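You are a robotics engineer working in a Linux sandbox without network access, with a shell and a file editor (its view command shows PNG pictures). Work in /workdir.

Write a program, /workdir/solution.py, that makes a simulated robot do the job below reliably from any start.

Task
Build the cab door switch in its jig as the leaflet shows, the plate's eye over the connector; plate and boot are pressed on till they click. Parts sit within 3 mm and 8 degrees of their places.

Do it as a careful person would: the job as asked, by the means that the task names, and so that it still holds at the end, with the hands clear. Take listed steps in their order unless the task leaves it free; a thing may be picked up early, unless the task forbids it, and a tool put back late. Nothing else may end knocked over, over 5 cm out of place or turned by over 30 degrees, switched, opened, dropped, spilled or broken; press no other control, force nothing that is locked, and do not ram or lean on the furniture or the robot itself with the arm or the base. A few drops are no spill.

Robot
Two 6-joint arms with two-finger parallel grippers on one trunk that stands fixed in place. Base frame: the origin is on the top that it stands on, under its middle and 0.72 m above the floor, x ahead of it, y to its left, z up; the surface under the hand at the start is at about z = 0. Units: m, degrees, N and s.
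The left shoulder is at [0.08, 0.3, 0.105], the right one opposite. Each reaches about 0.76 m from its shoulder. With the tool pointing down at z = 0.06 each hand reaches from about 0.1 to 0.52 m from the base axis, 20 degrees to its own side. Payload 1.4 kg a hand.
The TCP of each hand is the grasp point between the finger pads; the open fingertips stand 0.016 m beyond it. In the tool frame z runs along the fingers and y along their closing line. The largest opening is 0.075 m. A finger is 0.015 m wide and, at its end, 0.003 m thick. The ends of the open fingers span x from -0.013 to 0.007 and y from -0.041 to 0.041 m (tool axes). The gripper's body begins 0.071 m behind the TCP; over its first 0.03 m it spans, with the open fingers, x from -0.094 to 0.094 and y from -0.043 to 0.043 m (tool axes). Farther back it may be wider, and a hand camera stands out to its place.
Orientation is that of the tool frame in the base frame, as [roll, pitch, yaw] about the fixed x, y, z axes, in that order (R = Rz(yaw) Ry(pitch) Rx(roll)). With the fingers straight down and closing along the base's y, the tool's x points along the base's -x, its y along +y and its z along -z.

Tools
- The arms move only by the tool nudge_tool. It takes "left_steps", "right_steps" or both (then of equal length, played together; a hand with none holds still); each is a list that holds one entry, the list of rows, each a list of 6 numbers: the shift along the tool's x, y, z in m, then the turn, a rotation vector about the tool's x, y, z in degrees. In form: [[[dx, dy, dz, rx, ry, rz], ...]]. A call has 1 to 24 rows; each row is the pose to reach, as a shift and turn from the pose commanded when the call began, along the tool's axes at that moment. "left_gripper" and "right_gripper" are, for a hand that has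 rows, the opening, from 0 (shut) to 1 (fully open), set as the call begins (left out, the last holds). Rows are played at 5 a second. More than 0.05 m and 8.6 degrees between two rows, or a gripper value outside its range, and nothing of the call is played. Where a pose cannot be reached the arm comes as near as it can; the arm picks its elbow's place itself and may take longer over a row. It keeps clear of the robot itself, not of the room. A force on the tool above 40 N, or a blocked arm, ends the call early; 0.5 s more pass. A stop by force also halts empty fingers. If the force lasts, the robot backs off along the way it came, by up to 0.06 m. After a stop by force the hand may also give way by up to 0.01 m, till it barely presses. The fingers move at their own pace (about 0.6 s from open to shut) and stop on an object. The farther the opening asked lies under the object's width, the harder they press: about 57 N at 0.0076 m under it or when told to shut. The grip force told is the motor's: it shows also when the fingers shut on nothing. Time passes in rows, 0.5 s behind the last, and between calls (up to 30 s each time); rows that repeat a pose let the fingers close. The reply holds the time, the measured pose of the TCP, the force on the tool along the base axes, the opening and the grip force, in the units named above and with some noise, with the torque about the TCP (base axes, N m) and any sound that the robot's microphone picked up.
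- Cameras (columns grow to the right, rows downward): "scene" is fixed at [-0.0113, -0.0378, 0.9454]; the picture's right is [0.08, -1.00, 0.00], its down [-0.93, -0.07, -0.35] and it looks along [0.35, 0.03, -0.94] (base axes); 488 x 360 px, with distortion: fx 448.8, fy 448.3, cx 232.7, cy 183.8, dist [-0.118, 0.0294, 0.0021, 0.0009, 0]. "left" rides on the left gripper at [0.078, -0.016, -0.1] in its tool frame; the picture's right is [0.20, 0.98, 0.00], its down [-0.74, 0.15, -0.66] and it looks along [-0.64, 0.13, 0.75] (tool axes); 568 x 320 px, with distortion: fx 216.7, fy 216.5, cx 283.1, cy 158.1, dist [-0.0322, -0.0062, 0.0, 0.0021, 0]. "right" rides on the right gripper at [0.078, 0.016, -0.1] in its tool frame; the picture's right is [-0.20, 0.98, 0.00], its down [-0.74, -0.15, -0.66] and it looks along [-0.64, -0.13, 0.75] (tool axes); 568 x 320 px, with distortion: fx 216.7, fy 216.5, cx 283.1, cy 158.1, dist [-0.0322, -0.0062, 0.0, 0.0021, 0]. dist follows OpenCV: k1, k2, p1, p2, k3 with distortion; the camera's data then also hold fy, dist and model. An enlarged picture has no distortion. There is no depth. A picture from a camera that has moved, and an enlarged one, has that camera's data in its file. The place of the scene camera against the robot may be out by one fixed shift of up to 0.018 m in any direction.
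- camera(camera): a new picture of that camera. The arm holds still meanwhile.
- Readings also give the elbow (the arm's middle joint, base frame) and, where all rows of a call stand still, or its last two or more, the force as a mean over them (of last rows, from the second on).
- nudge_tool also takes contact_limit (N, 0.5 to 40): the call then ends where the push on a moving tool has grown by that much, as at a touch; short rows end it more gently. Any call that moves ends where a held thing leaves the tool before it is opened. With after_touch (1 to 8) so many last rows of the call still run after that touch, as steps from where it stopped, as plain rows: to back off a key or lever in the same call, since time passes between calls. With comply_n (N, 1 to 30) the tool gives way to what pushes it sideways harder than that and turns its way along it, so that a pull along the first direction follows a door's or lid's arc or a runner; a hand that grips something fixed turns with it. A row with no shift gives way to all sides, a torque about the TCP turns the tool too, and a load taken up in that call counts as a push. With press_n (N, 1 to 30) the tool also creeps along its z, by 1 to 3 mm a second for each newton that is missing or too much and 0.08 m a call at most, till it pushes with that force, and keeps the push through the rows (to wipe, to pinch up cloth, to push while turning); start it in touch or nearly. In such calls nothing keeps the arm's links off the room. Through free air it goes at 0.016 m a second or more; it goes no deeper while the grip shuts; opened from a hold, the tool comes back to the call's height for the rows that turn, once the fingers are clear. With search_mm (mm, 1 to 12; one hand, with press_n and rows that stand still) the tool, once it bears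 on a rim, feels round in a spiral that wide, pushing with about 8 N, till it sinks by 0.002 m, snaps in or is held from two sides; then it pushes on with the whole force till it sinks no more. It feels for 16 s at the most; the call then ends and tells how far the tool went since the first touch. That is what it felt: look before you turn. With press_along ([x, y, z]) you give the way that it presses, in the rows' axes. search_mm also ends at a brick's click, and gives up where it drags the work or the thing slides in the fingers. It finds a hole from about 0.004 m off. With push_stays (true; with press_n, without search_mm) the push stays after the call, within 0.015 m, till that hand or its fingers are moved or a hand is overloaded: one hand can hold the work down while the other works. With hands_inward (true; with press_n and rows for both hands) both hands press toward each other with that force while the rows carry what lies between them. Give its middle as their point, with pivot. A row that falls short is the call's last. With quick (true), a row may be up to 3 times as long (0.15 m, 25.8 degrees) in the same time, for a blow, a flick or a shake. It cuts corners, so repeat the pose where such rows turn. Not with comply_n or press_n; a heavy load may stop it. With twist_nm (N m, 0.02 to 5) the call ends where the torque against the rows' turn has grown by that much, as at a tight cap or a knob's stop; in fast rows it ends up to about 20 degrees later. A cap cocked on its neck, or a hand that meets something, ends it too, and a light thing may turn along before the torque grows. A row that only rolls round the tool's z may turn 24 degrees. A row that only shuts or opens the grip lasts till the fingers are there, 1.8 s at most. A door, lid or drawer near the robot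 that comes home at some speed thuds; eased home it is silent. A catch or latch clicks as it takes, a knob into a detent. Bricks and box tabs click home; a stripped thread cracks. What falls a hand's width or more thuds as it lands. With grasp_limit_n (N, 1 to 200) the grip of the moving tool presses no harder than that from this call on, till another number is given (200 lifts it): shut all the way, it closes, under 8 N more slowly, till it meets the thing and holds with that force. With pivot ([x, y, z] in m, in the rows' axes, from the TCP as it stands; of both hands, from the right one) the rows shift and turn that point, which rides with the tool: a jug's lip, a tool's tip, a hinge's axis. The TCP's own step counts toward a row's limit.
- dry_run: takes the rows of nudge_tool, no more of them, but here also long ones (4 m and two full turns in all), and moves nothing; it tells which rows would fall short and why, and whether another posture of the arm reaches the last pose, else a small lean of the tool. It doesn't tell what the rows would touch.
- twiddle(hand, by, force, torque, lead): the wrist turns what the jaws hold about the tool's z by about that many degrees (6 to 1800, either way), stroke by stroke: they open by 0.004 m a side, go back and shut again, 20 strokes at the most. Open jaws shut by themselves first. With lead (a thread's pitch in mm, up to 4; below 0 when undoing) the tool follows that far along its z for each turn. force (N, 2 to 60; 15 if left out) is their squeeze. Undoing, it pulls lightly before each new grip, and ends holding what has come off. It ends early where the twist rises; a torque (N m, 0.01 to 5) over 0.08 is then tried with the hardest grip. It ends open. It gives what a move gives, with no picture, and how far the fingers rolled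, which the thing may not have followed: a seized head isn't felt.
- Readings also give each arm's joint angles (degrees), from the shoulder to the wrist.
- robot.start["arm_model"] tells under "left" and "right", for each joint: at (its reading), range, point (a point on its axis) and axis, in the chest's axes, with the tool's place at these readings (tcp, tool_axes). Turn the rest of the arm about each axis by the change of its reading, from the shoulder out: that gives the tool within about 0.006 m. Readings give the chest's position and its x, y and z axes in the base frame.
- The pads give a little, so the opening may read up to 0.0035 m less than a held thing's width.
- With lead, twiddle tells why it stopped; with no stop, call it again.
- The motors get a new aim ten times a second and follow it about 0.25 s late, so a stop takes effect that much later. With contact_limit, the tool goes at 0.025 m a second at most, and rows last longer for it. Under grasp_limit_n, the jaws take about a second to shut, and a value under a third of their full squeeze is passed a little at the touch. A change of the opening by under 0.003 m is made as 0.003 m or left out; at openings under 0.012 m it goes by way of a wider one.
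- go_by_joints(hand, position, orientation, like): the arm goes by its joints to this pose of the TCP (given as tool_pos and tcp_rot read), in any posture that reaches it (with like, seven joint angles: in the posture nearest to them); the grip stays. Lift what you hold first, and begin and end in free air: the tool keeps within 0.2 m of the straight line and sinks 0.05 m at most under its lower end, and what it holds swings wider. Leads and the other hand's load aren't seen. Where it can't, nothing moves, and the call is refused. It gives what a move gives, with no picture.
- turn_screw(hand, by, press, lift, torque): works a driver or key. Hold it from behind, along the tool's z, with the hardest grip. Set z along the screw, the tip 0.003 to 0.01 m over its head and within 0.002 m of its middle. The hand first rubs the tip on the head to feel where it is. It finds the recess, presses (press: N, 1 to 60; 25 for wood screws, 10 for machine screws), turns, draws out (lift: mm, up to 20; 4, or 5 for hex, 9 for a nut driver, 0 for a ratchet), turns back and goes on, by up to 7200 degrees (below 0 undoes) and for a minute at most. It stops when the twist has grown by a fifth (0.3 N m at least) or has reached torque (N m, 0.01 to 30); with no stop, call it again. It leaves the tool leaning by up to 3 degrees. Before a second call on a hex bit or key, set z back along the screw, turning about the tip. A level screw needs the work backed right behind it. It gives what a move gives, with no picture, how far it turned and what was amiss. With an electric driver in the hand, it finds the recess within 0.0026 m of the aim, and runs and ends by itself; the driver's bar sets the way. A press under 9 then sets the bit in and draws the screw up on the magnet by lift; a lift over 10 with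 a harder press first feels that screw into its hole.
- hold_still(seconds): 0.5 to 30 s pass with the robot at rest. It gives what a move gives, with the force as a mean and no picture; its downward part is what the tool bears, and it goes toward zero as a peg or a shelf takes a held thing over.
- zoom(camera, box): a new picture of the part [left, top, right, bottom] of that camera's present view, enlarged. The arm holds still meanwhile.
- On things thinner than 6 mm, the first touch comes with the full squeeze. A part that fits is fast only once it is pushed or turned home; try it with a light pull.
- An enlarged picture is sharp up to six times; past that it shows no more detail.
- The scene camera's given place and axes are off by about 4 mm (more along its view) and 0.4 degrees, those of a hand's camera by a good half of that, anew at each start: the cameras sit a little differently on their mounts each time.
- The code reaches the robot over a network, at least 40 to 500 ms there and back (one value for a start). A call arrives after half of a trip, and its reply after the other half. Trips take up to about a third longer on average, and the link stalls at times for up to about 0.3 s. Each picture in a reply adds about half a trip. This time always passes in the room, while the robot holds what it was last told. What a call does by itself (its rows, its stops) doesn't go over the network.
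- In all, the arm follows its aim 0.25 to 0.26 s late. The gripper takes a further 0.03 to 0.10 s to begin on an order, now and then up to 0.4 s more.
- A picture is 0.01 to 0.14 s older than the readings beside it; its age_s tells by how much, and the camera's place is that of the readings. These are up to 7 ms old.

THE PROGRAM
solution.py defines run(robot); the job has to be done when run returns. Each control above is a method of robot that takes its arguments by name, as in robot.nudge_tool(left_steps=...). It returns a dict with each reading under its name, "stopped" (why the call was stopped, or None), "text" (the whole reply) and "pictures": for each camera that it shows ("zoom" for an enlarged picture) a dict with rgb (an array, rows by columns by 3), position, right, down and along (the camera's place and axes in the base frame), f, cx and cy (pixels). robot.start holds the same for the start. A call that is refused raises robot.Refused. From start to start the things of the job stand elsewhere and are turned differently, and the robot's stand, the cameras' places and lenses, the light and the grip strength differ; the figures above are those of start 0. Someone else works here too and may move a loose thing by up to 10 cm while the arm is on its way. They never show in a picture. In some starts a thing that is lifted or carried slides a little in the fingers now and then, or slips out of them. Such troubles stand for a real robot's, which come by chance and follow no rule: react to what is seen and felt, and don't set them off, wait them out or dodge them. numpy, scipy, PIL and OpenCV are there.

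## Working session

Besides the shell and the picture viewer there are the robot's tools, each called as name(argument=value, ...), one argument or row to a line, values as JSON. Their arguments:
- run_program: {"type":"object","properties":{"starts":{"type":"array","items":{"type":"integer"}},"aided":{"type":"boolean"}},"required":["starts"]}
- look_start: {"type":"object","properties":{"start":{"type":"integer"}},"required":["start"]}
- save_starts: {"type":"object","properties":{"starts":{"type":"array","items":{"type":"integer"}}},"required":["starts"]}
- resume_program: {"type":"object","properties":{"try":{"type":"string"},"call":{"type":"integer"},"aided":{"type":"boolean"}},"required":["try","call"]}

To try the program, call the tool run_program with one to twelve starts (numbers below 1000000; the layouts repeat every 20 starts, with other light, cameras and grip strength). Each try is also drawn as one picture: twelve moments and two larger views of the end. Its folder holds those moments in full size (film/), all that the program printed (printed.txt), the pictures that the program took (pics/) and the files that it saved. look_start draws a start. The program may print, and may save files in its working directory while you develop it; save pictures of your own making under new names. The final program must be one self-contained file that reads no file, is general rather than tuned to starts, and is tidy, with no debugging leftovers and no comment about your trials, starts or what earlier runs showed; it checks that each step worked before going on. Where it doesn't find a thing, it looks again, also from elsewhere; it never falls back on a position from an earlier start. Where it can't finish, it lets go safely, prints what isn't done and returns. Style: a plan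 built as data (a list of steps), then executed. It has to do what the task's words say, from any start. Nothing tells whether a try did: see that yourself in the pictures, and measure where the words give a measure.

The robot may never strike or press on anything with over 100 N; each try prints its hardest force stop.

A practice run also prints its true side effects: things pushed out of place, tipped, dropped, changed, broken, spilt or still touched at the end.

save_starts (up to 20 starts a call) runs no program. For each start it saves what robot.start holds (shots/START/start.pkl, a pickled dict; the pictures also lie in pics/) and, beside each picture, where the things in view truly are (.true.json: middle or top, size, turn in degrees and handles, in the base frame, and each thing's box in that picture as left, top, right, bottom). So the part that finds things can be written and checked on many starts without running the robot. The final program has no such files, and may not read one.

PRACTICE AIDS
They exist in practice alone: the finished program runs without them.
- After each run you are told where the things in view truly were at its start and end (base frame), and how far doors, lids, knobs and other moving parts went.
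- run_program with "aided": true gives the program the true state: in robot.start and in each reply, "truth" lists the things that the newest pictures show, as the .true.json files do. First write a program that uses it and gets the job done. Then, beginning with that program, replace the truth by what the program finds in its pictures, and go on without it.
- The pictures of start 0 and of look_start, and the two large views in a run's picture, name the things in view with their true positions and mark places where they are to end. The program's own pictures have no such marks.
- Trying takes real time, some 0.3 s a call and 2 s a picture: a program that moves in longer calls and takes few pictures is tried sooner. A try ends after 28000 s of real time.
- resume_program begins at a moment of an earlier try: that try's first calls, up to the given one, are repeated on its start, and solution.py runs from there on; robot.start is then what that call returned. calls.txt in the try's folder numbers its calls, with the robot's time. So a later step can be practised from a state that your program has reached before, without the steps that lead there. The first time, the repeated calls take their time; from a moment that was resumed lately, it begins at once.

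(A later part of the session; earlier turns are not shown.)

```bash
cd /workdir && cat src/c_fit.py src/d_parts.py
```

```text
# ---------------------------------------------------------------- pictures and edge fitting

BORDER = 80


class View:
    """A picture with its camera's pose (x right, y down, z along the view)."""

    def __init__(self, picture, camera):
        self.rgb = np.ascontiguousarray(picture["rgb"][:, :, :3])
        self.f, self.centre = picture["f"], np.array([picture["cx"], picture["cy"]])
        self.size = np.array(self.rgb.shape[1::-1])
        self.camera = camera
        self.blockers = []
        self.tone = np.log(self.rgb.astype(np.float32) + 20)
        self.blurs, self.maps = {}, {}

    @property
    def eye(self):
        return self.camera[:3, 3]

    def project(self, points):
        p = (np.asarray(points) - self.eye) @ self.camera[:3, :3]
        return self.centre + self.f * p[..., :2] / np.maximum(p[..., 2:], 1e-3)

    def rays(self, pixels):
        p = (np.atleast_2d(pixels) - self.centre) / self.f
        return unit(np.c_[p, np.ones(len(p))] @ self.camera[:3, :3].T)

    def on_level(self, pixels, z):
        """Where the pixels' rays meet the level plane at height z."""
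        rays = self.rays(pixels)
        return self.eye + rays * (z - self.eye[2]) / np.minimum(rays[:, 2:], -1e-3)

    def inside(self, pixels, margin=3):
        return np.all((pixels > margin) & (pixels < self.size - 1 - margin), axis=-1)

    def open_to(self, points, anywhere=False):
        """Which points are in the picture (or anywhere) with nothing known in front of them."""
        seen = self.inside(self.project(points)) | anywhere
        for shape, T, grow in self.blockers:
            back = inv(T)
            seen[seen] = ~shape.hides(apply(back, self.eye), apply(back, points[seen]), grow)
        return seen

    def scale(self, point):
        """Pixels per metre at a point."""
        return self.f / max((point - self.eye) @ self.camera[:3, 2], 0.02)

    def sample(self, pixels, blur=0.8):
        if blur not in self.blurs:
            self.blurs[blur] = cv2.GaussianBlur(self.tone, (0, 0), blur)
        flat = np.asarray(pixels, np.float32).reshape(len(pixels), -1, 2)
        tones = cv2.remap(self.blurs[blur], flat, None, cv2.INTER_LINEAR, borderMode=cv2.BORDER_REPLICATE)
        return tones.reshape(np.shape(pixels)[:-1] + (3,))

    def filled(self, point):
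        """The view with the gaps of a wire coil near the point filled in, so that it shows as one body."""
        size = 2 * int(1.7 * MM * self.scale(point) + 1) + 1
        disc = cv2.getStructuringElement(cv2.MORPH_ELLIPSE, (size, size))
        tone = cv2.GaussianBlur(self.tone[:, :, 0], (0, 0), 0.6)
        closed, opened = (cv2.morphologyEx(tone, way, disc) for way in (cv2.MORPH_CLOSE, cv2.MORPH_OPEN))
        wiry = cv2.morphologyEx(np.minimum(closed - opened, 0.4), cv2.MORPH_CLOSE, disc)
        view = copy.copy(self)
        view.tone, view.blurs, view.maps = np.dstack([0.6 * closed, 1.5 * wiry, 0 * wiry]), {}, {}
        return view

    def edge_maps(self, scale):
        """How clear an edge of each of eight directions is near each pixel, at about a pixel a mm."""
        shrink = 1 / max(1, round(scale * MM / 0.65) / 2)
        if shrink not in self.maps:
            tone = cv2.resize(self.tone, None, fx=shrink, fy=shrink, interpolation=cv2.INTER_AREA)
            tone = cv2.GaussianBlur(tone, (0, 0), 0.7)
            gx, gy = (cv2.Sobel(tone, -1, dx, 1 - dx, scale=0.25) for dx in (1, 0))
            a, b = (gx * gx - gy * gy).sum(axis=2), 2 * (gx * gy).sum(axis=2)
            size = np.hypot(a, b) ** 0.5
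            strength = np.clip((size - 0.025) / 0.12, 0, 1) * (size / (cv2.dilate(size, np.ones((3, 3))) + 1e-6))
            maps = [cv2.dilate(strength * ((1 + np.cos(np.arctan2(b, a) - k * np.pi / 4)) / 2) ** 4, np.ones((3, 3)))
                    for k in range(8)]
            maps = np.array(maps, np.float32) - 0.5 * np.roll(maps, 4, axis=0).astype(np.float32)
            self.maps[shrink] = np.pad(maps, ((0, 0), (BORDER, BORDER), (BORDER, BORDER)))
        return shrink, self.maps[shrink]

    def edges_of(self, shape, T, anywhere=False):
        """The shape's visible edge points: indices, places, pixels and normals in the picture."""
        eye = apply(inv(T), self.eye)
        points, tangents, seen = shape.outline(eye)
        seen[seen] = ~shape.hides(eye, points[seen])
        index = np.flatnonzero(seen)
        index = index[self.open_to(apply(T, points[index]), anywhere)]
        places = apply(T, points[index])
        pixels = self.project(places)
        along = unit(self.project(places + 1e-4 * tangents[index] @ T[:3, :3].T) - pixels)
        return index, places, pixels, along[:, ::-1] * [1, -1]

    def steps(self, pixels, normals, reach, keep=4):
        """Offsets and strengths of the clearest steps in tone along each normal."""
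        blur = 0.8 if reach < 10 else 1.5
        offsets = np.arange(-np.ceil(reach) - 2, np.ceil(reach) + 3)
        along = normals[:, ::-1] * [1, -1]
        line = pixels[:, None] + offsets[:, None] * normals[:, None]
        lanes = [self.sample(line + k * blur * along[:, None], blur) for k in (-2, 0, 2)]
        tones = sum(lanes) / 3
        across = np.linalg.norm(tones[:, 2:] - tones[:, :-2], axis=2) * blur
        sideways = np.linalg.norm(lanes[2] - lanes[0], axis=2)[:, 1:-1] / 2
        before, mid, after = across[:, :-2], across[:, 1:-1], across[:, 2:]
        peak = (mid > before) & (mid >= after) & (mid > 1.5 * sideways[:, 1:-1]) & (mid > 0.035)
        where = offsets[2:-2] + 0.5 * (before - after) / np.minimum(before - 2 * mid + after, -1e-9)
        strength = np.where(peak, mid, 0)
        best = np.argsort(-strength, axis=1)[:, :keep]
        return np.take_along_axis(where, best, 1), np.take_along_axis(strength, best, 1)


@dataclass
class Fit:
    pose: np.ndarray
    score: float = 0.0
    seen: int = 0
    information: np.ndarray = field(default_factory=lambda: np.zeros((6, 6)))


def match(where, strength, offset, width):
    """For each edge point the likeliest step near its present offset, and a weight for it."""
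    likely = np.minimum(strength / 0.25, 1) ** 0.7 * np.exp(-0.5 * ((where - offset[:, None]) / width) ** 2)
    best = likely.argmax(axis=1)[:, None]
    return np.take_along_axis(where, best, 1)[:, 0], np.take_along_axis(likely, best, 1)[:, 0]


def fit_shape(shape, views, guess, spread, reaches=(4, 2, 1, 0.6), prior=None):
    """Fits a shape's edges to the views.

    spread says how far each of the six coordinates may stray from the prior (the guess if none
    is given), or is a 6 x 6 information matrix. reaches are the search widths in mm, round by
    round. The score is the share of edge points that found a step in the picture.
    """
    prior = guess if prior is None else prior
    hold = spread if np.ndim(spread) == 2 else np.diag(1 / np.square(spread))
    T, result = guess, Fit(guess)
    for reach in reaches:
        parts = []
        for view in views:
            _, places, pixels, normals = view.edges_of(shape, T)
            if len(places) < 8:
                continue
            scale = view.scale(T[:3, 3])
            p = (places - view.eye) @ view.camera[:3, :3]
            depth = -(normals * p[:, :2]).sum(axis=1) / p[:, 2]
            push = view.f / p[:, 2:] * np.c_[normals, depth] @ view.camera[:3, :3].T
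            width = max(reach * MM * scale, 2.0)
            parts.append((np.c_[push, np.cross(places - T[:3, 3], push)], width, scale,
                          *view.steps(pixels, normals, width)))
        if not parts:
            return Fit(guess)
        step, off = np.zeros(6), difference(T, prior)
        for narrow in (0.6, 0.45, 0.35):
            information, pull = np.zeros((6, 6)), np.zeros(6)
            for J, width, scale, where, strength in parts:
                target, weight = match(where, strength, J @ step, narrow * width)
                weight = weight / (3 * max(narrow * width, 0.2 * MM * scale)) ** 2
                information += J.T @ (J * weight[:, None])
                pull += J.T @ (weight * target)
            step = np.linalg.solve(information + hold, pull - hold @ off)
        T = moved(T, step)
        hits = np.concatenate([
            ((np.abs(where - (J @ step)[:, None]) < max(0.3 * MM * scale, 0.9)) & (strength > 0.05)).any(axis=1)
            for J, width, scale, where, strength in parts])
        result = Fit(T, float(hits.mean()), len(hits), information)
    return result



def scan(shape, view, poses, reach, keep=3):
    """Slides the shape's outline over the view, level, from each pose; gives the best (score, pose) pairs."""
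    found = []
    for T in poses:
        middle = apply(T, shape.corners.mean(axis=0))
        _, _, pixels, normals = view.edges_of(shape, T, anywhere=True)
        if len(pixels) < 12:
            continue
        shrink, maps = view.edge_maps(view.scale(middle))
        span = int(min(reach * view.scale(middle) * shrink + 2, BORDER - 1))
        bins = np.round(np.arctan2(normals[:, 1], normals[:, 0]) / (np.pi / 8)).astype(int) % 8
        corners = np.round((pixels + 0.5) * shrink - 0.5).astype(int) + BORDER - span
        total, size = np.zeros((2 * span + 1,) * 2, np.float32), 2 * span + 1
        for k, (u, v) in zip(bins, corners):
            if 0 <= u <= maps.shape[2] - size and 0 <= v <= maps.shape[1] - size:
                total += maps[k, v:v + size, u:u + size]
        v, u = np.unravel_index(cv2.GaussianBlur(total, (0, 0), 0.8).argmax(), total.shape)
        place = view.on_level(view.project(middle) + np.array([u - span, v - span]) / shrink, middle[2])[0]
        found.append((total[v, u] / len(pixels), shifted(T, place - middle)))
    return sorted(found, key=lambda item: -item[0])[:keep]


# ---------------------------------------------------------------- the jig, the parts and the hand

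def jig_shape():
    """Origin under the middle of the base, x towards the pocket's narrow end."""
    s = Shape(2.5)
    s.block((-60, 60), (-36.15, 36.15), (0, 9.8))
    for x, y in itertools.product((-51.35, 51.35), (-27.2, 27.2)):
        s.lathe([(4, 9.8), (4, 13.3)], x, y)
    outer, mouth = rectangle((-28.85, 34.05), (-24, 24)), rectangle((-20.95, 26.15), (-16, 16))
    for outline, z in ((outer, 9.8), (outer, 25), (mouth, 25), (rectangle((-19.45, 24.65), (-14.5, 14.5)), 23.3)):
        s.loop(outline, z)
    for k in range(4):
        s.line((*outer[k], 9.8), (*outer[k], 25))
        s.solid([(*corner, z) for corner in (outer[k], outer[k - 1], mouth[k], mouth[k - 1]) for z in (9.8, 25)])
    for k in (-1, 1):
        s.line((24.65, k * 9.7, 22.7), (10.1, k * 9.7, 22.7), (10.1, k * 14.5, 22.7))
    return s


def housing_shape():
    """Origin under the bore, x towards the connector."""
    s = Shape()
    s.block((-13.85, 13.85), (-13.85, 13.85), (0, 35.8))
    s.block((13.85, 29.7), (-8.9, 8.9), (0.2, 18.3))
    s.ring(9.55, 35.8)
    s.ring(8.3, 34.4)
    s.line(*[(29.7, y, z) for y, z in ((-7.3, 1.8), (7.3, 1.8), (7.3, 16.7), (-7.3, 16.7), (-7.3, 1.8))])
    return s


def spring_shape():
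    s = Shape(1.0)
    s.lathe([(6.8, 0.5), (6.8, 24.6)])
    return s


def plunger_shape():
    s = Shape(1.0)
    s.lathe([(4.2, 0), (4.2, 6.5)])
    s.lathe([(8.1, 6.5), (8.1, 10.1)])
    s.lathe([(6, 10.1), (6, 28.3), (5.6, 29.6), (4.7, 30.6), (3.4, 31)])
    return s


def plate_shape():
    """Origin on the underside in the middle of the collar, x towards the eye."""
    s = Shape(1.3)
    nose = [(42.3 + 11.15 * np.cos(a), 11.15 * np.sin(a)) for a in np.linspace(-78, 78, 9) * DEG]
    body = [nose[-1], (14, 16.65), (-17.1, 16.65), (-17.1, -16.65), (14, -16.65), nose[0]]
    s.solid([(x, y, z) for x, y in body + nose for z in (0, 2)])
    for z in (0, 2):
        s.line(*[(x, y, z) for x, y in body])
        s.ring(11.15, z, 42.3, arc=(-78, 78))
    s.ring(3.1, 2, 42.3)
    s.ring(6.55, 7.1)
    s.lathe([(9, 2), (9, 5.5), (7.6, 7.1)])
    for k in (-1, 1):
        s.line(*[(x, k * 17.05, z) for x, z in ((-9, 0), (-9, -9.4), (9, -9.4), (9, 0))])
        s.block((-9, 9), (k * 15.5, k * 17.05), (-9.4, 0), edges=False)
    return s


def boot_shape():
    s = Shape(1.0)
    s.lathe([(12.9, 0), (12.9, 8), (12.2, 11.2), (10, 14.8)])
    s.lathe([(10, 14.8), (10.5, 15.8), (7.4, 21.6), (6, 22)])
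    return s


@lru_cache(maxsize=None)
def hand_shape(opening):
    """The hand in the tool frame, with the fingers this many mm apart."""
    s = Shape()
    for k in (-1, 1):
        def at(*corners):
            return [(x, k * (opening / 2 + 0.2 + y), z) for x, y, z in corners]
        s.line(*at((5.6, 2.75, 15), (5.95, 7.3, -11.5), (5.8, 23.5, -50)))
        s.line(*at((5.6, 0.2, 15.7), (5.6, 2.2, 15.7)))
        knee = [(5.8, 0, -11.5), (5.8, 7.2, -11.5), (-41, 1.5, -11.5), (-41, 6, -11.5)]
        s.solid(at(*knee, (5.5, 0, 15.7), (5.5, 2.5, 15.7), (-5, 0, 15.7), (-5, 2.5, 15.7)))
        s.solid(at(*knee, *[(x, y, z) for x in (5.7, -95) for y in (3, 23.4) for z in (-53, -71)]))
    s.block((-95, 18), (-45, 45), (-101, -62), edges=False)
    s.block((-95, -10), (-32, 32), (-200, -101), edges=False)
    return s


def hand_points(opening):
    """Points all over the hand, the camera and the wrist, in the tool frame."""
    fingers = [(x, k * (opening / MM / 2 + y), z)
               for z, far, thick in ((16, -5, 3), (11, -12, 4), (6, -18, 5), (0, -26, 6), (-11, -41, 8), (-30, -65, 15), (-53, -95, 24))
               for x in np.linspace(6, far, 4) for y in (0, thick) for k in (-1, 1)]
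    body = itertools.product((-95, -55, -20, 18), (-45, 0, 45), (-65, -101))
    camera = itertools.product((68, 98), (-32, 32), (-92, -130))
    wrist = itertools.product((-95, -10), (-32, 32), (-150, -200))
    return np.array([*fingers, *body, *camera, *wrist]) * MM


@dataclass(eq=False)
class Part:
    """Lengths are in m, heights in the part's own frame unless said otherwise."""
    name: str
    shape: Shape
    width: float              # between the pads
    tips: float               # height of the fingertips in the grip
    squeeze: float            # N
    headings: tuple           # of the hand in the grip, degrees; none for a round part
    rests: list               # (pitch, height) of the ways it lies on a level surface
    mouth: float              # its height over the housing's bottom where it begins to enter
    release: float            # ... where it is let go
    seat: float               # ... when it is home
    wiry: bool = False

    @property
    def round(self):
        return not self.headings

    def seen_in(self, view, T):
        return view.filled(T[:3, 3]) if self.wiry else view


UPRIGHT = (0, 0)
HOUSING = Part("housing", housing_shape(), 0.028, 0.023, 35, (0, 90, 180, 270), [UPRIGHT], 0.015, 0.0, 0.0)
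SPRING = Part("spring", spring_shape(), 0.0136, 0.016, 15, (), [UPRIGHT], 0.036, 0.022, 0.006, wiry=True)
PLUNGER = Part("plunger", plunger_shape(), 0.012, 0.019, 15, (), [UPRIGHT], 0.036, 0.026, 0.026)
PLATE = Part("plate", plate_shape(), 0.034, -0.007, 35, (0, 180), [(12 * DEG, 0.0111)], 0.057, 0.036, 0.036)
BOOT = Part("boot", boot_shape(), 0.026, 0.0025, 15, (), [UPRIGHT], 0.057, 0.038, 0.038)
PARTS = [HOUSING, SPRING, PLUNGER, PLATE, BOOT]
POCKET = pose([-0.0054, 0, 0.01])
```

```bash
cd /workdir && cat src/e_arm.py src/f_bench.py
```

```text
# ---------------------------------------------------------------- the arms

JOINTS = [0, 1, 3, 4, 5, 6]
APPROACH = np.array([1, 1, 1, -1, 1, 1])
RUN_UP = np.array([1.0, 1.8, 1.5, 1.5, 1.5, 1.5]) * DEG
EASE = (1, 1, 0.6, 0.3, 0.15, 0.05, 0)
TIP = 16 * MM


class Trouble(Exception):
    """Something did not go as planned."""


def camera_pose(picture):
    u, _, v = np.linalg.svd(np.c_[picture["right"], picture["down"], picture["along"]])
    return pose(picture["position"], u @ v)


class Arm:
    """One arm. Joint vectors are in the motors' readings; poses are true ones, as far as known."""

    def __init__(self, robot, side):
        self.robot, self.side = robot, side
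        self.sign = 1 if side == "left" else -1
        start = robot.start
        model, chest = start["arm_model"][side], np.array(start["chest position"])
        self.axes = unit(np.array(model["axis"])[JOINTS])
        self.points = np.array(model["point"])[JOINTS] + chest
        self.zero = np.array(model["at"])[JOINTS] * DEG
        self.limits = np.array(model["range"])[JOINTS].T * DEG
        u, _, v = np.linalg.svd(np.array(model["tool_axes"]).T)
        self.home = pose(model["tcp"] + chest, u @ v)
        self.base = self.points[0] * [1, 1, 0]
        self.offsets = np.zeros(6)
        self.fix = np.eye(4)
        self.lag = np.array([0.2, 0.62, 0.05, 0.1, 0.3, 0.3]) * DEG
        self.joints = self.zero
        self.take(start)
        self.aim = self.joints
        self.lens = start["pictures"][side]
        self.mount = inv(self.forward(self.joints)) @ camera_pose(self.lens)
        self.knows_fingers = False
        self.sightings = []

    # Kinematics

    def forward(self, joints, jacobian=False):
        T, axes, points = np.eye(4), [], []
        for axis, point, swing in zip(self.axes, self.points, joints - self.zero):
            axes.append(T[:3, :3] @ axis)
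            points.append(T[:3, :3] @ point + T[:3, 3])
            R = turn(axis * swing)
            T = T @ pose(point - R @ point, R)
        T = T @ self.home
        return (T, np.c_[np.cross(axes, T[:3, 3] - np.array(points)), axes].T) if jacobian else T

    def nearest(self, tool, joints=None):
        """The joint angles that bring the tool nearest to a pose, its place counting most."""
        if joints is None:
            joints = self.zero.copy()
            joints[0] += self.axes[0, 2] * bearing(apply(tool, [-0.045, 0, -0.13]) - self.base)
            joints[5] += self.axes[5, 2] * wrap(bearing(tool[:3, 1]) - bearing(self.forward(joints)[:3, 1]))
        goal, weights = inv(self.fix) @ tool, np.repeat([1, 0.1], 3)
        low, high = self.limits + [[DEG], [-DEG]]
        for _ in range(20):
            joints = np.clip(joints, low, high)
            T, J = self.forward(joints + self.offsets, True)
            J, miss = J * weights[:, None], difference(goal, T) * weights
            pull = J.T @ miss
            J = J * ~((joints <= low) & (pull < 0) | (joints >= high) & (pull > 0))
            step = np.linalg.solve(J.T @ J + (1e-6 + miss @ miss) * np.eye(6), J.T @ miss)
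            if np.abs(step).max() < 1e-4:
                break
            joints = joints + step * min(1, 0.5 / np.abs(step).max())
        return np.clip(joints, low, high)

    def tool_at(self, joints):
        return self.fix @ self.forward(joints + self.offsets)

    @property
    def tool(self):
        return self.tool_at(self.joints)

    def joints_for(self, tool):
        """The joint angles for a tool pose, or None where it is out of reach."""
        joints = self.nearest(tool)
        miss = difference(self.tool_at(joints), tool) / STEP
        return joints if np.abs(miss).max() < 0.3 else None

    def room(self, joints):
        """The least angle that any joint has left to its end."""
        return min((joints - self.limits[0]).min(), (self.limits[1] - joints).min())

    # Moving

    def take(self, reply):
        self.reply = reply
        read = pose(reply[self.side + "_tool_pos"],
                    Rotation.from_euler("xyz", reply[self.side + "_tcp_rot"], degrees=True).as_matrix())
        rough = np.array(reply[self.side + "_joint angles"])[JOINTS] * DEG
        T, J = self.forward(rough, True)
        J, miss = J / STEP[:, None], difference(read, T) / STEP
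        self.joints = rough + np.linalg.solve(J.T @ J + np.eye(6) / DEG ** 2, J.T @ miss)
        self.opening = reply[self.side + "_opening"]
        self.force = np.array(reply[self.side + "_contact_force"])

    def play(self, aims, opening=None, **options):
        """Sends joint aims as rows, and returns what the robot said."""
        said = ""
        if opening is not None:
            options[self.side + "_gripper"] = float(np.clip(opening / 0.075, 0, 1))
        for first in range(0, len(aims), 24):
            chunk, back = aims[first:first + 24], inv(self.forward(self.aim))
            rows = [(difference(back @ self.forward(aim), np.eye(4)) / np.repeat([1, DEG], 3)).tolist() for aim in chunk]
            reply = self.robot.nudge_tool(**{self.side + "_steps": [rows]}, **options)
            self.take(reply)
            said += reply["text"].lower()
            self.aim = chunk[-1]
            if reply["stopped"] or "short" in said or "press_n" in options:
                self.aim = self.joints
                break
        return said

    def spaced(self, waypoints, stride=0.03):
        """Joint aims through the waypoints, no farther apart than a row may be."""
        aims, last = [], self.aim
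        for goal in waypoints:
            step = self.forward(last, True)[1] @ (goal - last)
            other = self.forward(goal, True)[1] @ (goal - last)
            length = max(max(np.linalg.norm(s[:3]) / stride, np.linalg.norm(s[3:]) / (7 * DEG)) for s in (step, other))
            aims += list(np.linspace(last, goal, int(length) + 2)[1:])
            last = goal
        return aims

    def line(self, goal, joints, stride=0.012):
        """Joint angles along a straight line from where the joints put the tool."""
        start = self.tool_at(joints)
        step, path = difference(goal, start), []
        count = int(max(np.linalg.norm(step[:3]) / stride, np.linalg.norm(step[3:]) / (6 * DEG))) + 1
        for k in range(count):
            joints = self.nearest(moved(start, step * (k + 1) / count), joints)
            path.append(joints)
        return path

    def landing(self, joints, which=np.ones(6)):
        """Aims that run up to the joint angles from the usual side, so that friction acts as foreseen."""
        goal = np.where(which, joints + APPROACH * self.lag, self.aim)
        return [np.clip(goal - share * which * APPROACH * RUN_UP, *(self.limits + [[0.3 * DEG], [-0.3 * DEG]]))
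                for share in EASE]

    def land(self, joints, which=np.ones(6), by=(), **options):
        aims = self.landing(joints, which)
        self.play(self.spaced([*by, aims[0]]) + aims[1:], **options)
        self.lag += 0.5 * which * np.clip(APPROACH * (joints - self.joints), -DEG, DEG)

    def grip(self, opening, **options):
        self.play([self.aim] * 2, opening, **options)

    # Seeing

    def blocker(self):
        return hand_shape(round(self.opening / MM)), self.tool, 0.8 * MM

    def picture(self, box):
        reply = self.robot.zoom(camera=self.side, box=[float(b) for b in box])
        view = View(reply["pictures"]["zoom"], self.tool @ self.mount)
        view.blockers = [self.blocker()]
        return view

    def look_at(self, points, margin=0.008):
        """An enlarged picture that holds the points."""
        p = apply(inv(self.tool @ self.mount), points)
        size = np.array(self.lens["rgb"].shape[1::-1], float)
        pixels = [self.lens["cx"], self.lens["cy"]] + self.lens["f"] * p[:, :2] / np.maximum(p[:, 2:], 0.03)
        pad = self.lens["f"] * margin / max(p[:, 2].mean(), 0.03)
        low, high = np.clip([pixels.min(axis=0) - pad, pixels.max(axis=0) + pad], 0, size)
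        half = size * np.clip(((high - low) / size).max(), 1 / 6, 1) / 2
        centre = np.clip((low + high) / 2, half, size - half)
        return self.picture([*(centre - half), *(centre + half)])

    def find_own_fingers(self):
        """Corrects the camera's mount by where the fingers show."""
        fingers = hand_shape(round(self.opening / MM))
        view = self.look_at(apply(self.tool, fingers.edges[fingers.edges[:, 0, 2] > -0.03, 0]))
        view.camera, view.blockers = self.mount, []
        spread = [3 * MM] * 3 + [0.15 * DEG] * 3
        fits = [fit_shape(fingers, [view], pose(x * X), spread, (6, 4, 2, 1, 0.6), np.eye(4)) for x in (-0.005, 0, 0.005)]
        best = max(fits, key=lambda fit: fit.score)
        if best.score > 0.5:
            self.mount = inv(best.pose) @ self.mount
        return best.score > 0.5


# ---------------------------------------------------------------- the bench: where things are

JIG = jig_shape()
TRAVEL_HEIGHT = 0.125


def green_patches(view):
    """The middles of the green patches that may be the jig's block, or a part of it."""
    r, g, b = cv2.GaussianBlur(view.rgb, (0, 0), 1).astype(float).transpose(2, 0, 1)
    count, labels = cv2.connectedComponents(((g > 1.15 * r + 3) & (g > 1.08 * b + 3)).astype(np.uint8))
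    patches = []
    for label in np.flatnonzero(np.bincount(labels.ravel())[1:] > 300) + 1:
        points = view.on_level(np.argwhere(labels == label)[:, ::-1], 0.02)[:, :2]
        corners = cv2.boxPoints(cv2.minAreaRect((points / MM).astype(np.float32))) * MM
        short, long = sorted((corners[1] - corners[0], corners[2] - corners[1]), key=np.linalg.norm)
        x, y = corners.mean(axis=0)
        if 0.04 < np.linalg.norm(long) < 0.1 and np.linalg.norm(short) > 0.018 and 0.08 < x < 0.5 and abs(y) < 0.3:
            patches.append(pose([x, y, 0], turn(bearing(long) * Z)))
    return patches


def fit_jig(view, guesses):
    """The jig's pose in a view whose camera may be off by some millimetres and degrees."""
    spread = [0.01] * 3 + [4 * DEG, 4 * DEG, 15 * DEG]
    rng = np.random.default_rng(0)
    best = Fit(np.eye(4))
    for attempt in range(12):
        for guess in guesses:
            start = moved(guess, rng.normal(0, [4, 4, 3, 2, 2, 6]) * STEP * (attempt > 0))
            fit = fit_shape(JIG, [view], start, spread, (8, 6, 4, 2.5, 1.5, 0.8), guess)
            best = max(best, fit, key=lambda f: f.score * (f.seen > 80))
        if best.score > 0.6 and attempt >= 2:
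            break
    return best


class Bench:
    """The two arms and what they have seen of the bench."""

    def __init__(self, robot):
        self.arms = [Arm(robot, "right"), Arm(robot, "left")]
        self.jig = None
        self.views = []

    def other(self, arm):
        return self.arms[arm is self.arms[0]]

    # Moving about

    def route(self, arm, goal):
        """Joint angles on a way to the goal: up, across at a safe height, and down."""
        def raised(T):
            return shifted(T, max(TRAVEL_HEIGHT - T[2, 3], 0) * Z)
        path = arm.line(raised(arm.tool), arm.joints, 0.02)
        first, last = path[-1], arm.nearest(raised(goal))
        ends = [arm.tool_at(joints)[:3, 3] for joints in (first, last)]
        count = int(max(np.linalg.norm(ends[1] - ends[0]) / 0.028, np.abs(last - first).max() / (6.5 * DEG))) + 1
        for share in np.arange(1, count + 1) / count:
            joints = first + share * (last - first)
            path.append(arm.nearest(pose(ends[0] + share * (ends[1] - ends[0]), arm.tool_at(joints)[:3, :3]), joints))
        return path + arm.line(goal, last, 0.02)

    def travel(self, arm, goal, **options):
        arm.fix = np.eye(4)
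        *by, joints = self.route(arm, goal)
        arm.land(joints, by=by, **options)

    def park(self, arm, **options):
        goal = pose([0.24, 0.31 * arm.sign, TRAVEL_HEIGHT], hand_axes(0))
        if np.abs(difference(goal, arm.tool) / STEP).max() > 15:
            arm.fix = np.eye(4)
            arm.play(arm.spaced(self.route(arm, goal)), **options)

    # The jig, and the arms' errors as it shows them

    def sight_jig(self, arm, guesses):
        view = arm.look_at(np.vstack([apply(T, JIG.corners) for T in guesses]), 0.015)
        fit = fit_jig(view, guesses)
        if fit.score < 0.45:
            return False
        self.jig = fit.pose if self.jig is None else self.jig
        arm.sightings.append((arm.joints, inv(view.camera) @ fit.pose, fit.information))
        self.calibrate()
        return True

    def calibrate(self):
        """Finds the jig's pose and the joints' offsets that agree best with all sightings."""
        def jig_pose(x):
            return pose(x[:3] * MM, turn(x[3] * DEG * Z))
        noise = np.diag((np.repeat([0.7, 0.3], 3) * STEP) ** 2)
        seen = [(k, arm, joints, arm.mount @ jig, np.linalg.cholesky(np.linalg.inv(noise + np.linalg.inv(information))).T)
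                for k, arm in enumerate(self.arms) for joints, jig, information in arm.sightings]

        def misfit(x):
            offsets = x[4:].reshape(2, 6) * DEG
            errors = [weights @ difference(arm.forward(joints + offsets[k]) @ jig, jig_pose(x))
                      for k, arm, joints, jig, weights in seen]
            return np.concatenate([*errors, x[4:] / 2.5, x[2:3] / 0.3])
        start = np.r_[self.jig[:2, 3] / MM, 0, bearing(self.jig[:3, 0]) / DEG, *[arm.offsets / DEG for arm in self.arms]]
        x = least_squares(misfit, start, loss="soft_l1", f_scale=2.0, max_nfev=10).x
        self.jig = jig_pose(x)
        for arm, offsets in zip(self.arms, x[4:].reshape(2, 6) * DEG):
            arm.offsets, arm.fix = offsets, np.eye(4)

    def sweep(self, arm, x, y, heading):
        """Takes the hand to a place and pictures the band of bench before its fingers."""
        self.travel(arm, pose([x, y, 0.135], hand_axes(heading)), opening=0.075)
        arm.knows_fingers = arm.knows_fingers or arm.find_own_fingers()
        height, width = arm.lens["rgb"].shape[:2]
        for left in (0.04, 0.46):
            self.views.append((arm, arm.joints, arm.picture([left * width, 0, (left + 0.5) * width, 0.5 * height])))

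    def find_jig(self, arm):
        patches = sorted((T for _, _, view in self.views for T in green_patches(view)), key=lambda T: T[0, 3])
        for patch in patches[:6]:
            self.travel(arm, pose([0.25, patch[1, 3] + 0.02 * arm.sign, 0.135], hand_axes(-arm.sign * 90 * DEG)))
            for guess in green_patches(arm.look_at(patch[:3, 3] + 0.07 * np.array([X, -X, Y, -Y]))):
                if self.sight_jig(arm, [guess @ pose(R=turn(k * 90 * DEG * Z)) for k in range(4)]):
                    return
        raise Trouble("the jig is nowhere to be seen")

    def survey(self):
        for arm in self.arms:
            arm.play(arm.spaced(arm.line(pose([0.24, *arm.tool[1:3, 3]], arm.tool[:3, :3]), arm.joints, 0.03)))
        for arm in self.arms[::-1]:
            self.park(self.other(arm))
            for y in (0.27, 0.12, -0.03):
                self.sweep(arm, 0.25, y * arm.sign, -arm.sign * 90 * DEG)
        self.find_jig(self.arms[0])
        for arm in self.arms:
            self.park(self.other(arm))
            for swing, height in ((50, 0.125), (-10, 0.085), (-75, 0.11))[len(arm.sightings):]:
                R = hand_axes(bearing(self.jig[:3, 3] - arm.base) - arm.sign * swing * DEG)
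                self.travel(arm, pose(self.jig[:3, 3] + 0.02 * R[:, 0] + height * Z, R))
                print(self.sight_jig(arm, [self.jig]),end=' ')
        self.park(self.arms[1])
```

```bash
cd /workdir && cat src/h_job.py; cat dev/t2.py dev/aid.py dev/mk.sh dev/rec.py dev/fake.py
```

```text
# ---------------------------------------------------------------- picking up and putting in

def strain(arm, joints):
    """Grows as joints near their ends and as the arm stretches out."""
    room = np.minimum(joints - arm.limits[0], arm.limits[1] - joints) / ([10, 10, 10, 4, 10, 10] * np.array(DEG))
    return np.square(np.maximum(1 - room, 0)).sum() + 3 * max(1 - joints[2] / (50 * DEG), 0) ** 2


def with_yaw(T, like):
    """T turned about its own z axis so that it faces as nearly as may be as the other pose does."""
    return pose(T[:3, 3], turn_onto(like[:3, 2], T[:3, 2]) @ like[:3, :3])


@dataclass
class Grasp:
    arm: Arm
    hold: np.ndarray      # the tool in the part's frame
    cost: float


class Job(Bench):

    def __init__(self, robot):
        super().__init__(robot)
        self.loose, self.built = {}, {}
        self.held = None

    def seat(self, part, height=None):
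        base = self.jig @ (self.built[HOUSING] if part is not HOUSING else POCKET)
        return shifted(base, (part.seat if height is None else height) * Z)

    def things(self, but=None):
        standing = [(part.shape, T) for part, T in self.loose.items() if part is not but]
        return [(JIG, self.jig)] + standing + [(part.shape, self.jig @ T) for part, T in self.built.items() if part is not but]

    def blockers(self, but=None):
        return [(shape, T, 0.5 * MM) for shape, T in self.things(but)] + [arm.blocker() for arm in self.arms]

    def crowding(self, tool, opening, but=None):
        """Grows as the hand comes near the things on the bench or the robot's own post."""
        points = apply(tool, hand_points(opening))
        gaps = [shape.gap_to(apply(inv(T), points)).min() / 0.006 for shape, T in self.things(but)]
        gaps.append((np.hypot(points[:, 0], points[:, 1]) - np.where(points[:, 2] < 0.06, 0.06, 0.04)).min() / 0.015)
        gaps.append(points[:, 2].min() / 0.002)
        return 4 * np.square(np.maximum(1 - np.array(gaps), 0)).sum()

    def placing(self, arm, part, hold):
        """The cost of the best way to hold the part in its seat, and the part's pose there."""
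        seat, options = self.seat(part, part.mouth), []
        for spin in (np.arange(0, 360, 30) if part.round else [0]):
            T = seat @ pose(R=turn(spin * DEG * Z))
            joints = arm.joints_for(T @ hold)
            if joints is not None:
                options.append((2 * strain(arm, joints) + 0.1 * joints[5] ** 2, T))
        return min(options, key=lambda option: option[0], default=(np.inf, seat))

    def choose_grasp(self, part, arms):
        place, grasps = self.loose[part], []
        for arm, pitch in itertools.product(arms, np.array([0, -12, 12, 25]) * DEG):
            at_seat = None
            for heading in np.array(part.headings or range(0, 360, 15)) * DEG:
                R = hand_axes(heading, pitch)
                hold = pose((part.tips + 0.005) * Z - 0.011 * R[:, 2], R)
                joints = arm.joints_for(place @ hold)
                if joints is None:
                    continue
                if at_seat is None or not part.round:
                    at_seat = self.placing(arm, part, hold)[0]
                cost = at_seat + strain(arm, joints) + 0.05 * joints[5] ** 2 + (pitch / (15 * DEG)) ** 2
                grasps.append(Grasp(arm, hold, cost + self.crowding(place @ hold, part.width + 0.016, part)))
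        return min(grasps, key=lambda grasp: grasp.cost, default=Grasp(arms[0], np.eye(4), np.inf))

    def inspect(self, arm, part, reach):
        """Looks closely at a loose part and puts its place right."""
        guess = self.loose[part]
        view = arm.look_at(apply(guess, part.shape.corners), reach + 0.004)
        view.blockers = self.blockers(part)
        view = part.seen_in(view, guess)
        turns = [0] if part.round else np.array([-8, 0, 8]) * DEG
        starts = scan(part.shape, view, [moved(guess, np.r_[0, 0, 0, a * Z]) for a in turns], reach)
        tilt, lift = (8, 4) if part is PLATE else (0.7, 1.2)
        spread = np.array([5, 5, lift, tilt, tilt, 8]) * STEP
        fit = max((fit_shape(part.shape, [view], T, spread, (3, 2, 1.2, 0.7, 0.5)) for _, T in starts), key=lambda f: f.score)
        print('  inspect',part.name,round(fit.score,2),(difference(fit.pose,guess)/STEP).round(1))
        self.loose[part] = with_yaw(fit.pose, guess) if part.round else fit.pose
        return fit.score

    def pick(self, part):
        grasp = self.choose_grasp(part, self.arms)
        print('grasp',part.name,grasp.arm.side,round(grasp.cost,2))
        if not np.isfinite(grasp.cost):
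            raise Trouble("no grasp")
        arm, hold = grasp.arm, grasp.hold
        self.park(self.other(arm))
        opening = part.width + 0.018
        self.travel(arm, shifted(self.loose[part] @ hold, 0.035 * Z), opening=opening)
        self.inspect(arm, part, 0.018)
        for attempt in range(3):
            goal = self.loose[part] @ hold
            if attempt == 0:
                arm.land(arm.nearest(shifted(goal, 0.022 * Z), arm.joints))
            *by, joints = arm.line(goal, arm.joints, 0.006)
            arm.land(joints, np.array([0, 1, 1, 1, 0, 0]) if attempt == 0 else np.ones(6))
            self.inspect(arm, part, 0.005)
            miss = difference(inv(self.loose[part] @ hold) @ arm.tool, np.eye(4)) / STEP
            print('  at grasp',miss.round(1))
            if np.all(np.abs(miss[:3]) < [1.8, 2.5, 1.8]):
                break
        held = inv(arm.tool) @ self.loose.pop(part)
        arm.grip(0, grasp_limit_n=part.squeeze)
        print('  opening',arm.opening,arm.reply[arm.side+'_grasp_force'])
        side = held[:3, 1] * np.sign(held[1, 1]) if abs(held[1, 1]) > 0.7 else held[:3, 0] * np.sign(held[1, 0])
        side = unit(Y - held[1, 2] * held[:3, 2]) if part.round else side
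        held = pose(held[:3, 3] * [1, 0, 1], turn_onto(side, Y) @ held[:3, :3])
        self.held = held
        return arm

    def watch(self, arm):
        """Brings the free hand's camera to look at the jig from the side."""
        target, options = self.jig[:3, 3] + 0.05 * Z, []
        for azimuth in np.arange(70, 135, 10) * DEG:
            R = hand_axes(np.pi + arm.sign * azimuth, 40 * DEG)
            eye = target + 0.3 * np.array([np.cos(azimuth), arm.sign * np.sin(azimuth), 0.42])
            tool = pose(eye - R @ arm.mount[:3, 3], R)
            joints = arm.nearest(tool)
            miss = np.abs(difference(arm.tool_at(joints), tool) / STEP).max()
            options.append((miss + strain(arm, joints) + (azimuth / DEG - 105) ** 2 / 2000 + max(eye[0] - 0.27, 0) * 100, tool))
        tool = min(options, key=lambda option: option[0])[1]
        if np.abs(difference(tool, arm.tool) / STEP).max() > 20:
            self.travel(arm, tool, opening=0.075)

    def jig_view(self, arm, points, carried=None):
        """A picture of the jig and the points, with the arm's pose put right by the jig in it."""
        view = arm.look_at(np.vstack([points, apply(self.jig, np.array(rectangle((-36, 40), (-30, 30))) @ [[MM, 0, 0], [0, MM, 0]] + 0.015 * Z)]), 0.01)
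        view.blockers = self.blockers()[1:] + ([(*carried, 2 * MM)] if carried else [])
        spread = np.array([3, 3, 3, 1, 1, 1]) * STEP
        fit = Fit(self.jig)
        for reach in (0.004, 0.015):
            for start in [self.jig] + [T for _, T in scan(JIG, view, [self.jig], reach)]:
                fit = max(fit, fit_shape(JIG, [view], start, spread, (3, 2, 1.2, 0.7, 0.5), self.jig), key=lambda f: f.score)
            if fit.score > 0.55:
                break
        print('    jig',arm.side,round(fit.score,2),fit.seen,(difference(fit.pose,self.jig)/STEP).round(1))
        if fit.score < 0.35:
            return None
        correction = self.jig @ inv(fit.pose)
        arm.fix, view.camera = correction @ arm.fix, correction @ view.camera
        return view

    def locate(self, arm, part, guess, spread, carried=False):
        """A part's pose at the jig, from both hands' cameras. guess gives the pose expected."""
        views = []
        for viewer in (arm, self.other(arm)):
            views.append(self.jig_view(viewer, apply(guess(), part.shape.corners), (part.shape, guess())))
        views = [view for view in views if view]
        for view in views:
            view.blockers = self.blockers(part)
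        views = [part.seen_in(view, guess()) for view in views]
        spread = np.array(spread) * STEP
        rng = np.random.default_rng(0)
        starts = [moved(guess(), rng.normal(0, 0.7 * spread) * (k > 0)) for k in range(6)]
        fit = max((fit_shape(part.shape, views, T, spread, (3, 2, 1.2, 0.7, 0.5), guess()) for T in starts), key=lambda f: f.score)
        print('  locate',part.name,round(fit.score,2),fit.seen,(difference(fit.pose,guess())/STEP).round(1))
        return fit

    def lowered(self, arm, joints, height):
        """The joints with the shoulder alone turned till the held part is at a height."""
        joints = joints.copy()
        for _ in range(3):
            here, there = ((arm.tool_at(joints + step * np.eye(6)[1]) @ self.held)[2, 3] for step in (0, 0.01))
            joints[1] += 0.01 * (height - here) / (there - here)
        return joints

    def miss(self, arm, part, entry):
        """How far the held part would miss the entry if the shoulder lowered it now."""
        joints = self.lowered(arm, arm.joints, entry[2, 3])
        there = arm.tool_at(joints) @ self.held
        return difference(with_yaw(entry, there) if part.round else entry, there), joints

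    def trim(self, arm, part, entry):
        """Takes out a small miss with the wrist, whose joints stop more finely than the arm's."""
        for _ in range(6):
            miss, joints = self.miss(arm, part, entry)
            there = arm.tool_at(joints) @ self.held
            J = np.array([difference(arm.tool_at(joints + 1e-3 * e) @ self.held, there) / 1e-3 for e in np.eye(6)]).T
            free, rows = ([1, 3, 4], [0, 1, 2]) if part.round else ([1, 3, 4, 5], [0, 1, 2, 5])
            step = np.zeros(6)
            step[free] = np.linalg.solve(J[np.ix_(rows, free)], miss[rows])
            which = np.abs(step) > np.array([np.inf, np.inf, np.inf, 0.08, 0.1, 0.35]) * DEG
            print('    trim',(miss/STEP).round(1),(step/DEG).round(2))
            if not which.any():
                return
            arm.land(arm.joints + step * which, which)

    def align(self, arm, part):
        """Brings the held part to hang just over its entry."""
        entry = shifted(self.placing(arm, part, inv(self.held))[1], -0.001 * Z)
        self.travel(arm, shifted(entry, 0.014 * Z) @ inv(self.held))
        self.watch(self.other(arm))
        for attempt in range(6):
            fit = self.locate(arm, part, lambda: arm.tool @ self.held, [1.5, 1.5, 1.5, 3, 3, 3])
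            self.held = inv(arm.tool) @ (with_yaw(fit.pose, arm.tool @ self.held) if part.round else fit.pose)
            miss = self.miss(arm, part, entry)[0] / STEP
            gap = (arm.tool @ self.held)[2, 3] - entry[2, 3]
            print('  miss',miss.round(1),'gap',round(gap*1000,1))
            rough = np.linalg.norm(miss[:2]) > 3 or np.abs(miss[3:]).max() > 2 or not 0.003 < gap < 0.009
            if not rough and np.linalg.norm(miss[:2]) < 0.6 and abs(miss[5]) < 0.8:
                break
            if rough:
                goal = with_yaw(entry, arm.tool @ self.held) if part.round else entry
                arm.land(self.lowered(arm, arm.nearest(goal @ inv(self.held), arm.joints), entry[2, 3] + 0.006))
            self.trim(arm, part, entry)
        return entry

    def lower(self, arm, part, entry, depth):
        """Lowers the part into its entry by the shoulder alone, and then straight on down."""
        inside = self.lowered(arm, arm.joints, entry[2, 3] - 0.002)
        path = [inside] + arm.line(shifted(arm.tool_at(inside), -(depth - 0.002) * Z), inside, 0.003)
        said = arm.play(arm.spaced(np.array(path) + arm.aim - arm.joints, 0.002) )
        there = arm.tool @ self.held
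        print('  lowered',(difference(there,shifted(entry,-depth*Z))/STEP).round(1),arm.force,'click' in said)
        return said

    def let_go(self, arm, part):
        arm.grip(part.width + 0.016, grasp_limit_n=200)
        arm.play(arm.spaced(arm.line(shifted(arm.tool, 0.04 * Z), arm.joints) + (arm.aim - arm.joints) * 0, 0.01))
        self.held = None

def run(robot):
    np.set_printoptions(suppress=True)
    job=Job(robot); job.survey(); from_truth(job,robot)
    print('jig',job.jig[:3,3].round(4),bearing(job.jig[:3,0])/DEG,[(a.offsets/DEG).round(1) for a in job.arms])
    for part in (HOUSING,SPRING):
        arm=job.pick(part); entry=job.align(arm,part)
        job.lower(arm,part,entry,part.mouth-0.001-part.release)
        job.locate(arm,part,lambda:arm.tool@job.held,[1.5,1.5,1.5,3,3,3])
        job.let_go(arm,part)
        fit=job.locate(arm,part,lambda:job.seat(part),[1,1,3,2,2,2])
        job.built[part]=inv(job.jig)@fit.pose
    robot.zoom(camera='scene',box=[150,100,330,233])
    for a in job.arms: a.look_at(apply(job.seat(HOUSING),HOUSING.shape.corners),0.002)

def from_truth(job,robot):
    D={}
    for e in robot.log if hasattr(robot,'log') and isinstance(robot.log,list) else robot.L[:robot.i+1]:
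        for t in e['r'].get('truth',[]): D[t['name']]=t
    for part,n,c in ((HOUSING,'brown switch housing',(8,0,18)),(SPRING,'coil spring',(0,0,12.5)),(PLUNGER,'white plunger',(0,0,15.5)),(PLATE,'steel switch plate',(18.2,0,-1.15)),(BOOT,'black rubber boot',(0,0,11))):
        t=D[n]; R=turn(t['yaw']*DEG*Z)@turn(t['tilt']*DEG*Y)
        job.loose[part]=pose(np.array(t['centre'])-R@(np.array(c)*MM),R)
#!/bin/bash
# mk.sh [extra files]: dev build with recorder
cd /workdir; cat src/[a-y]_*.py "$@" dev/rec.py > solution.py; python3 -m py_compile solution.py && wc -l solution.py


import pickle as _pickle, traceback as _tb, time as _time
class _Rec:
    def __init__(s,robot):
        s._r=robot; s.start=robot.start; s.Refused=robot.Refused; s.log=[]; s._add('start',{},robot.start)
    def _add(s,name,kw,r):
        o={k:v for k,v in r.items() if k!='pictures'}
        o['pictures']={c:{**{k:v for k,v in p.items() if k!='rgb'},'png':cv2.imencode('.png',np.ascontiguousarray(p['rgb']))[1].tobytes()} for c,p in r.get('pictures',{}).items()}
        s.log.append(dict(tag=name,kw=kw,r=o))
    def __getattr__(s,name):
        def call(**kw):
            r=getattr(s._r,name)(**kw); s._add(name,kw,r); return r
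        return call
_inner_run=run
def run(robot):
    r=_Rec(robot); t=_time.process_time()
    try: _inner_run(r)
    except Exception: print(_tb.format_exc()[-1500:])
    finally:
        _pickle.dump(r.log,open('log.pkl','wb')); print('calls',len(r.log),'pics',sum(len(e['r']['pictures']) for e in r.log),'cpu',round(_time.process_time()-t))
# kinematics-only stand-in and replay of recorded tries
exec(open('/workdir/dev/lib.py').read())
class End(Exception): pass
class Replay:
    class Refused(Exception): pass
    def __init__(s,run,verbose=False):
        s.L=load(run); s.start=s.L[0]['r']; s.i=0; s.verbose=verbose
    def __getattr__(s,name):
        def call(**kw):
            s.i+=1
            if s.i>=len(s.L): raise End('end of log')
            e=s.L[s.i]
            if e['tag']!=name or (name=='zoom' and kw['camera']!=e['kw']['camera']): raise End(f'diverged at {s.i}: {name} vs {e["tag"]}')
            return e['r']
        return call
NAMES={'housing':'brown switch housing','spring':'coil spring','plunger':'white plunger','plate':'steel switch plate','boot':'black rubber boot'}
def true_things(L):
    D={}
    for e in L:
        for t in e['r'].get('truth',[]): D.setdefault(t['name'],t)
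    return D
def mosaic(views,sc=1500):
    xs=np.arange(0.56,0.0,-1/sc); ys=np.arange(0.4,-0.4,-1/sc); P=np.stack(np.broadcast_arrays(xs[:,None],ys[None],0.0),-1)
    out=np.zeros(P.shape,np.float32); best=np.zeros(P.shape[:2])
    for v in views:
        px=v.project(P); ok=v.open_to(P.reshape(-1,3)).reshape(P.shape[:2])
        w=ok*(-unit(P-v.eye)[...,2]); im=cv2.remap(v.rgb,px.astype(np.float32),None,cv2.INTER_LINEAR)
        out[w>best]=im[w>best]; best=np.maximum(best,w)
    return out[:,:,::-1].astype(np.uint8).copy(),lambda p:(int((0.4-p[1])*sc),int((0.56-p[0])*sc))
def refresh(b):
    for arm,q,v in b.views:
        T=arm.tool_at(q); v.camera=T@arm.mount; v.blockers=[(v.blockers[0][0],T,v.blockers[0][2])]
    return [v for _,_,v in b.views]
# overlays: record the best fit per (shape, views) while replaying
FITS=[]
_fit_shape=fit_shape
def fit_shape(shape,views,*a,**k):
    f=_fit_shape(shape,views,*a,**k)
    for v in views:
        old=[e for e in FITS if e['rgb'] is v.rgb and e['shape'] is shape]
        if old and old[0]['fit'].score>=f.score: continue
        e=dict(rgb=v.rgb,shape=shape,fit=f,px=v.edges_of(shape,f.pose)[2],view=copy.copy(v))
        if old: old[0].update(e)
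        else: FITS.append(e)
    return f
def overlays(r,ids,sc=1.0,cols=3,gamma=0.8,out='/workdir/tmp/a.png'):
    ims=[];names=[]
    for i in ids:
        if not r.L[i]['r']['pictures']: continue
        rgb=pic(r.L[i])['rgb']; im=cv2.resize((255*(rgb[:,:,::-1]/255.)**gamma).astype(np.uint8),None,fx=sc,fy=sc,interpolation=cv2.INTER_CUBIC); nm=str(i)
        for k,e in enumerate([e for e in FITS if np.shares_memory(e['rgb'],rgb)]):
            nm+=f" {e['fit'].score:.2f}"
            for p in e['px']: cv2.circle(im,tuple(int(round(c*16)) for c in (p+0.5)*sc-0.5),8,[(0,0,255),(255,0,255),(0,255,255),(0,255,0)][k%4],-1,cv2.LINE_AA,4)
        ims.append(im); names.append(nm)
    cv2.imwrite(out,tile(ims,cols,names))
def pics(r): return [i for i,e in enumerate(r.L) if i and e['r']['pictures']]
def replay(name,fn=None,quiet=True):
    import io,contextlib
    r=Replay(name); FITS.clear(); buf=io.StringIO()
    try:
        with contextlib.redirect_stdout(buf if quiet else sys.stdout): (fn or run)(r)
    except End as e: print(e)
    r.out=buf.getvalue(); return r
MOVES=[]
_play=Arm.play
def play(self,aims,*a,**k):
    q0,a0=self.joints,self.aim; r=_play(self,aims,*a,**k)
    MOVES.append(dict(i=self.robot.i,side=self.side,q0=q0,a0=a0,aims=np.array(aims),q=self.joints,F=self.force,M=np.array(self.reply[self.side+'_moment']),arm=self,said=r)); return r
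Arm.play=play
```

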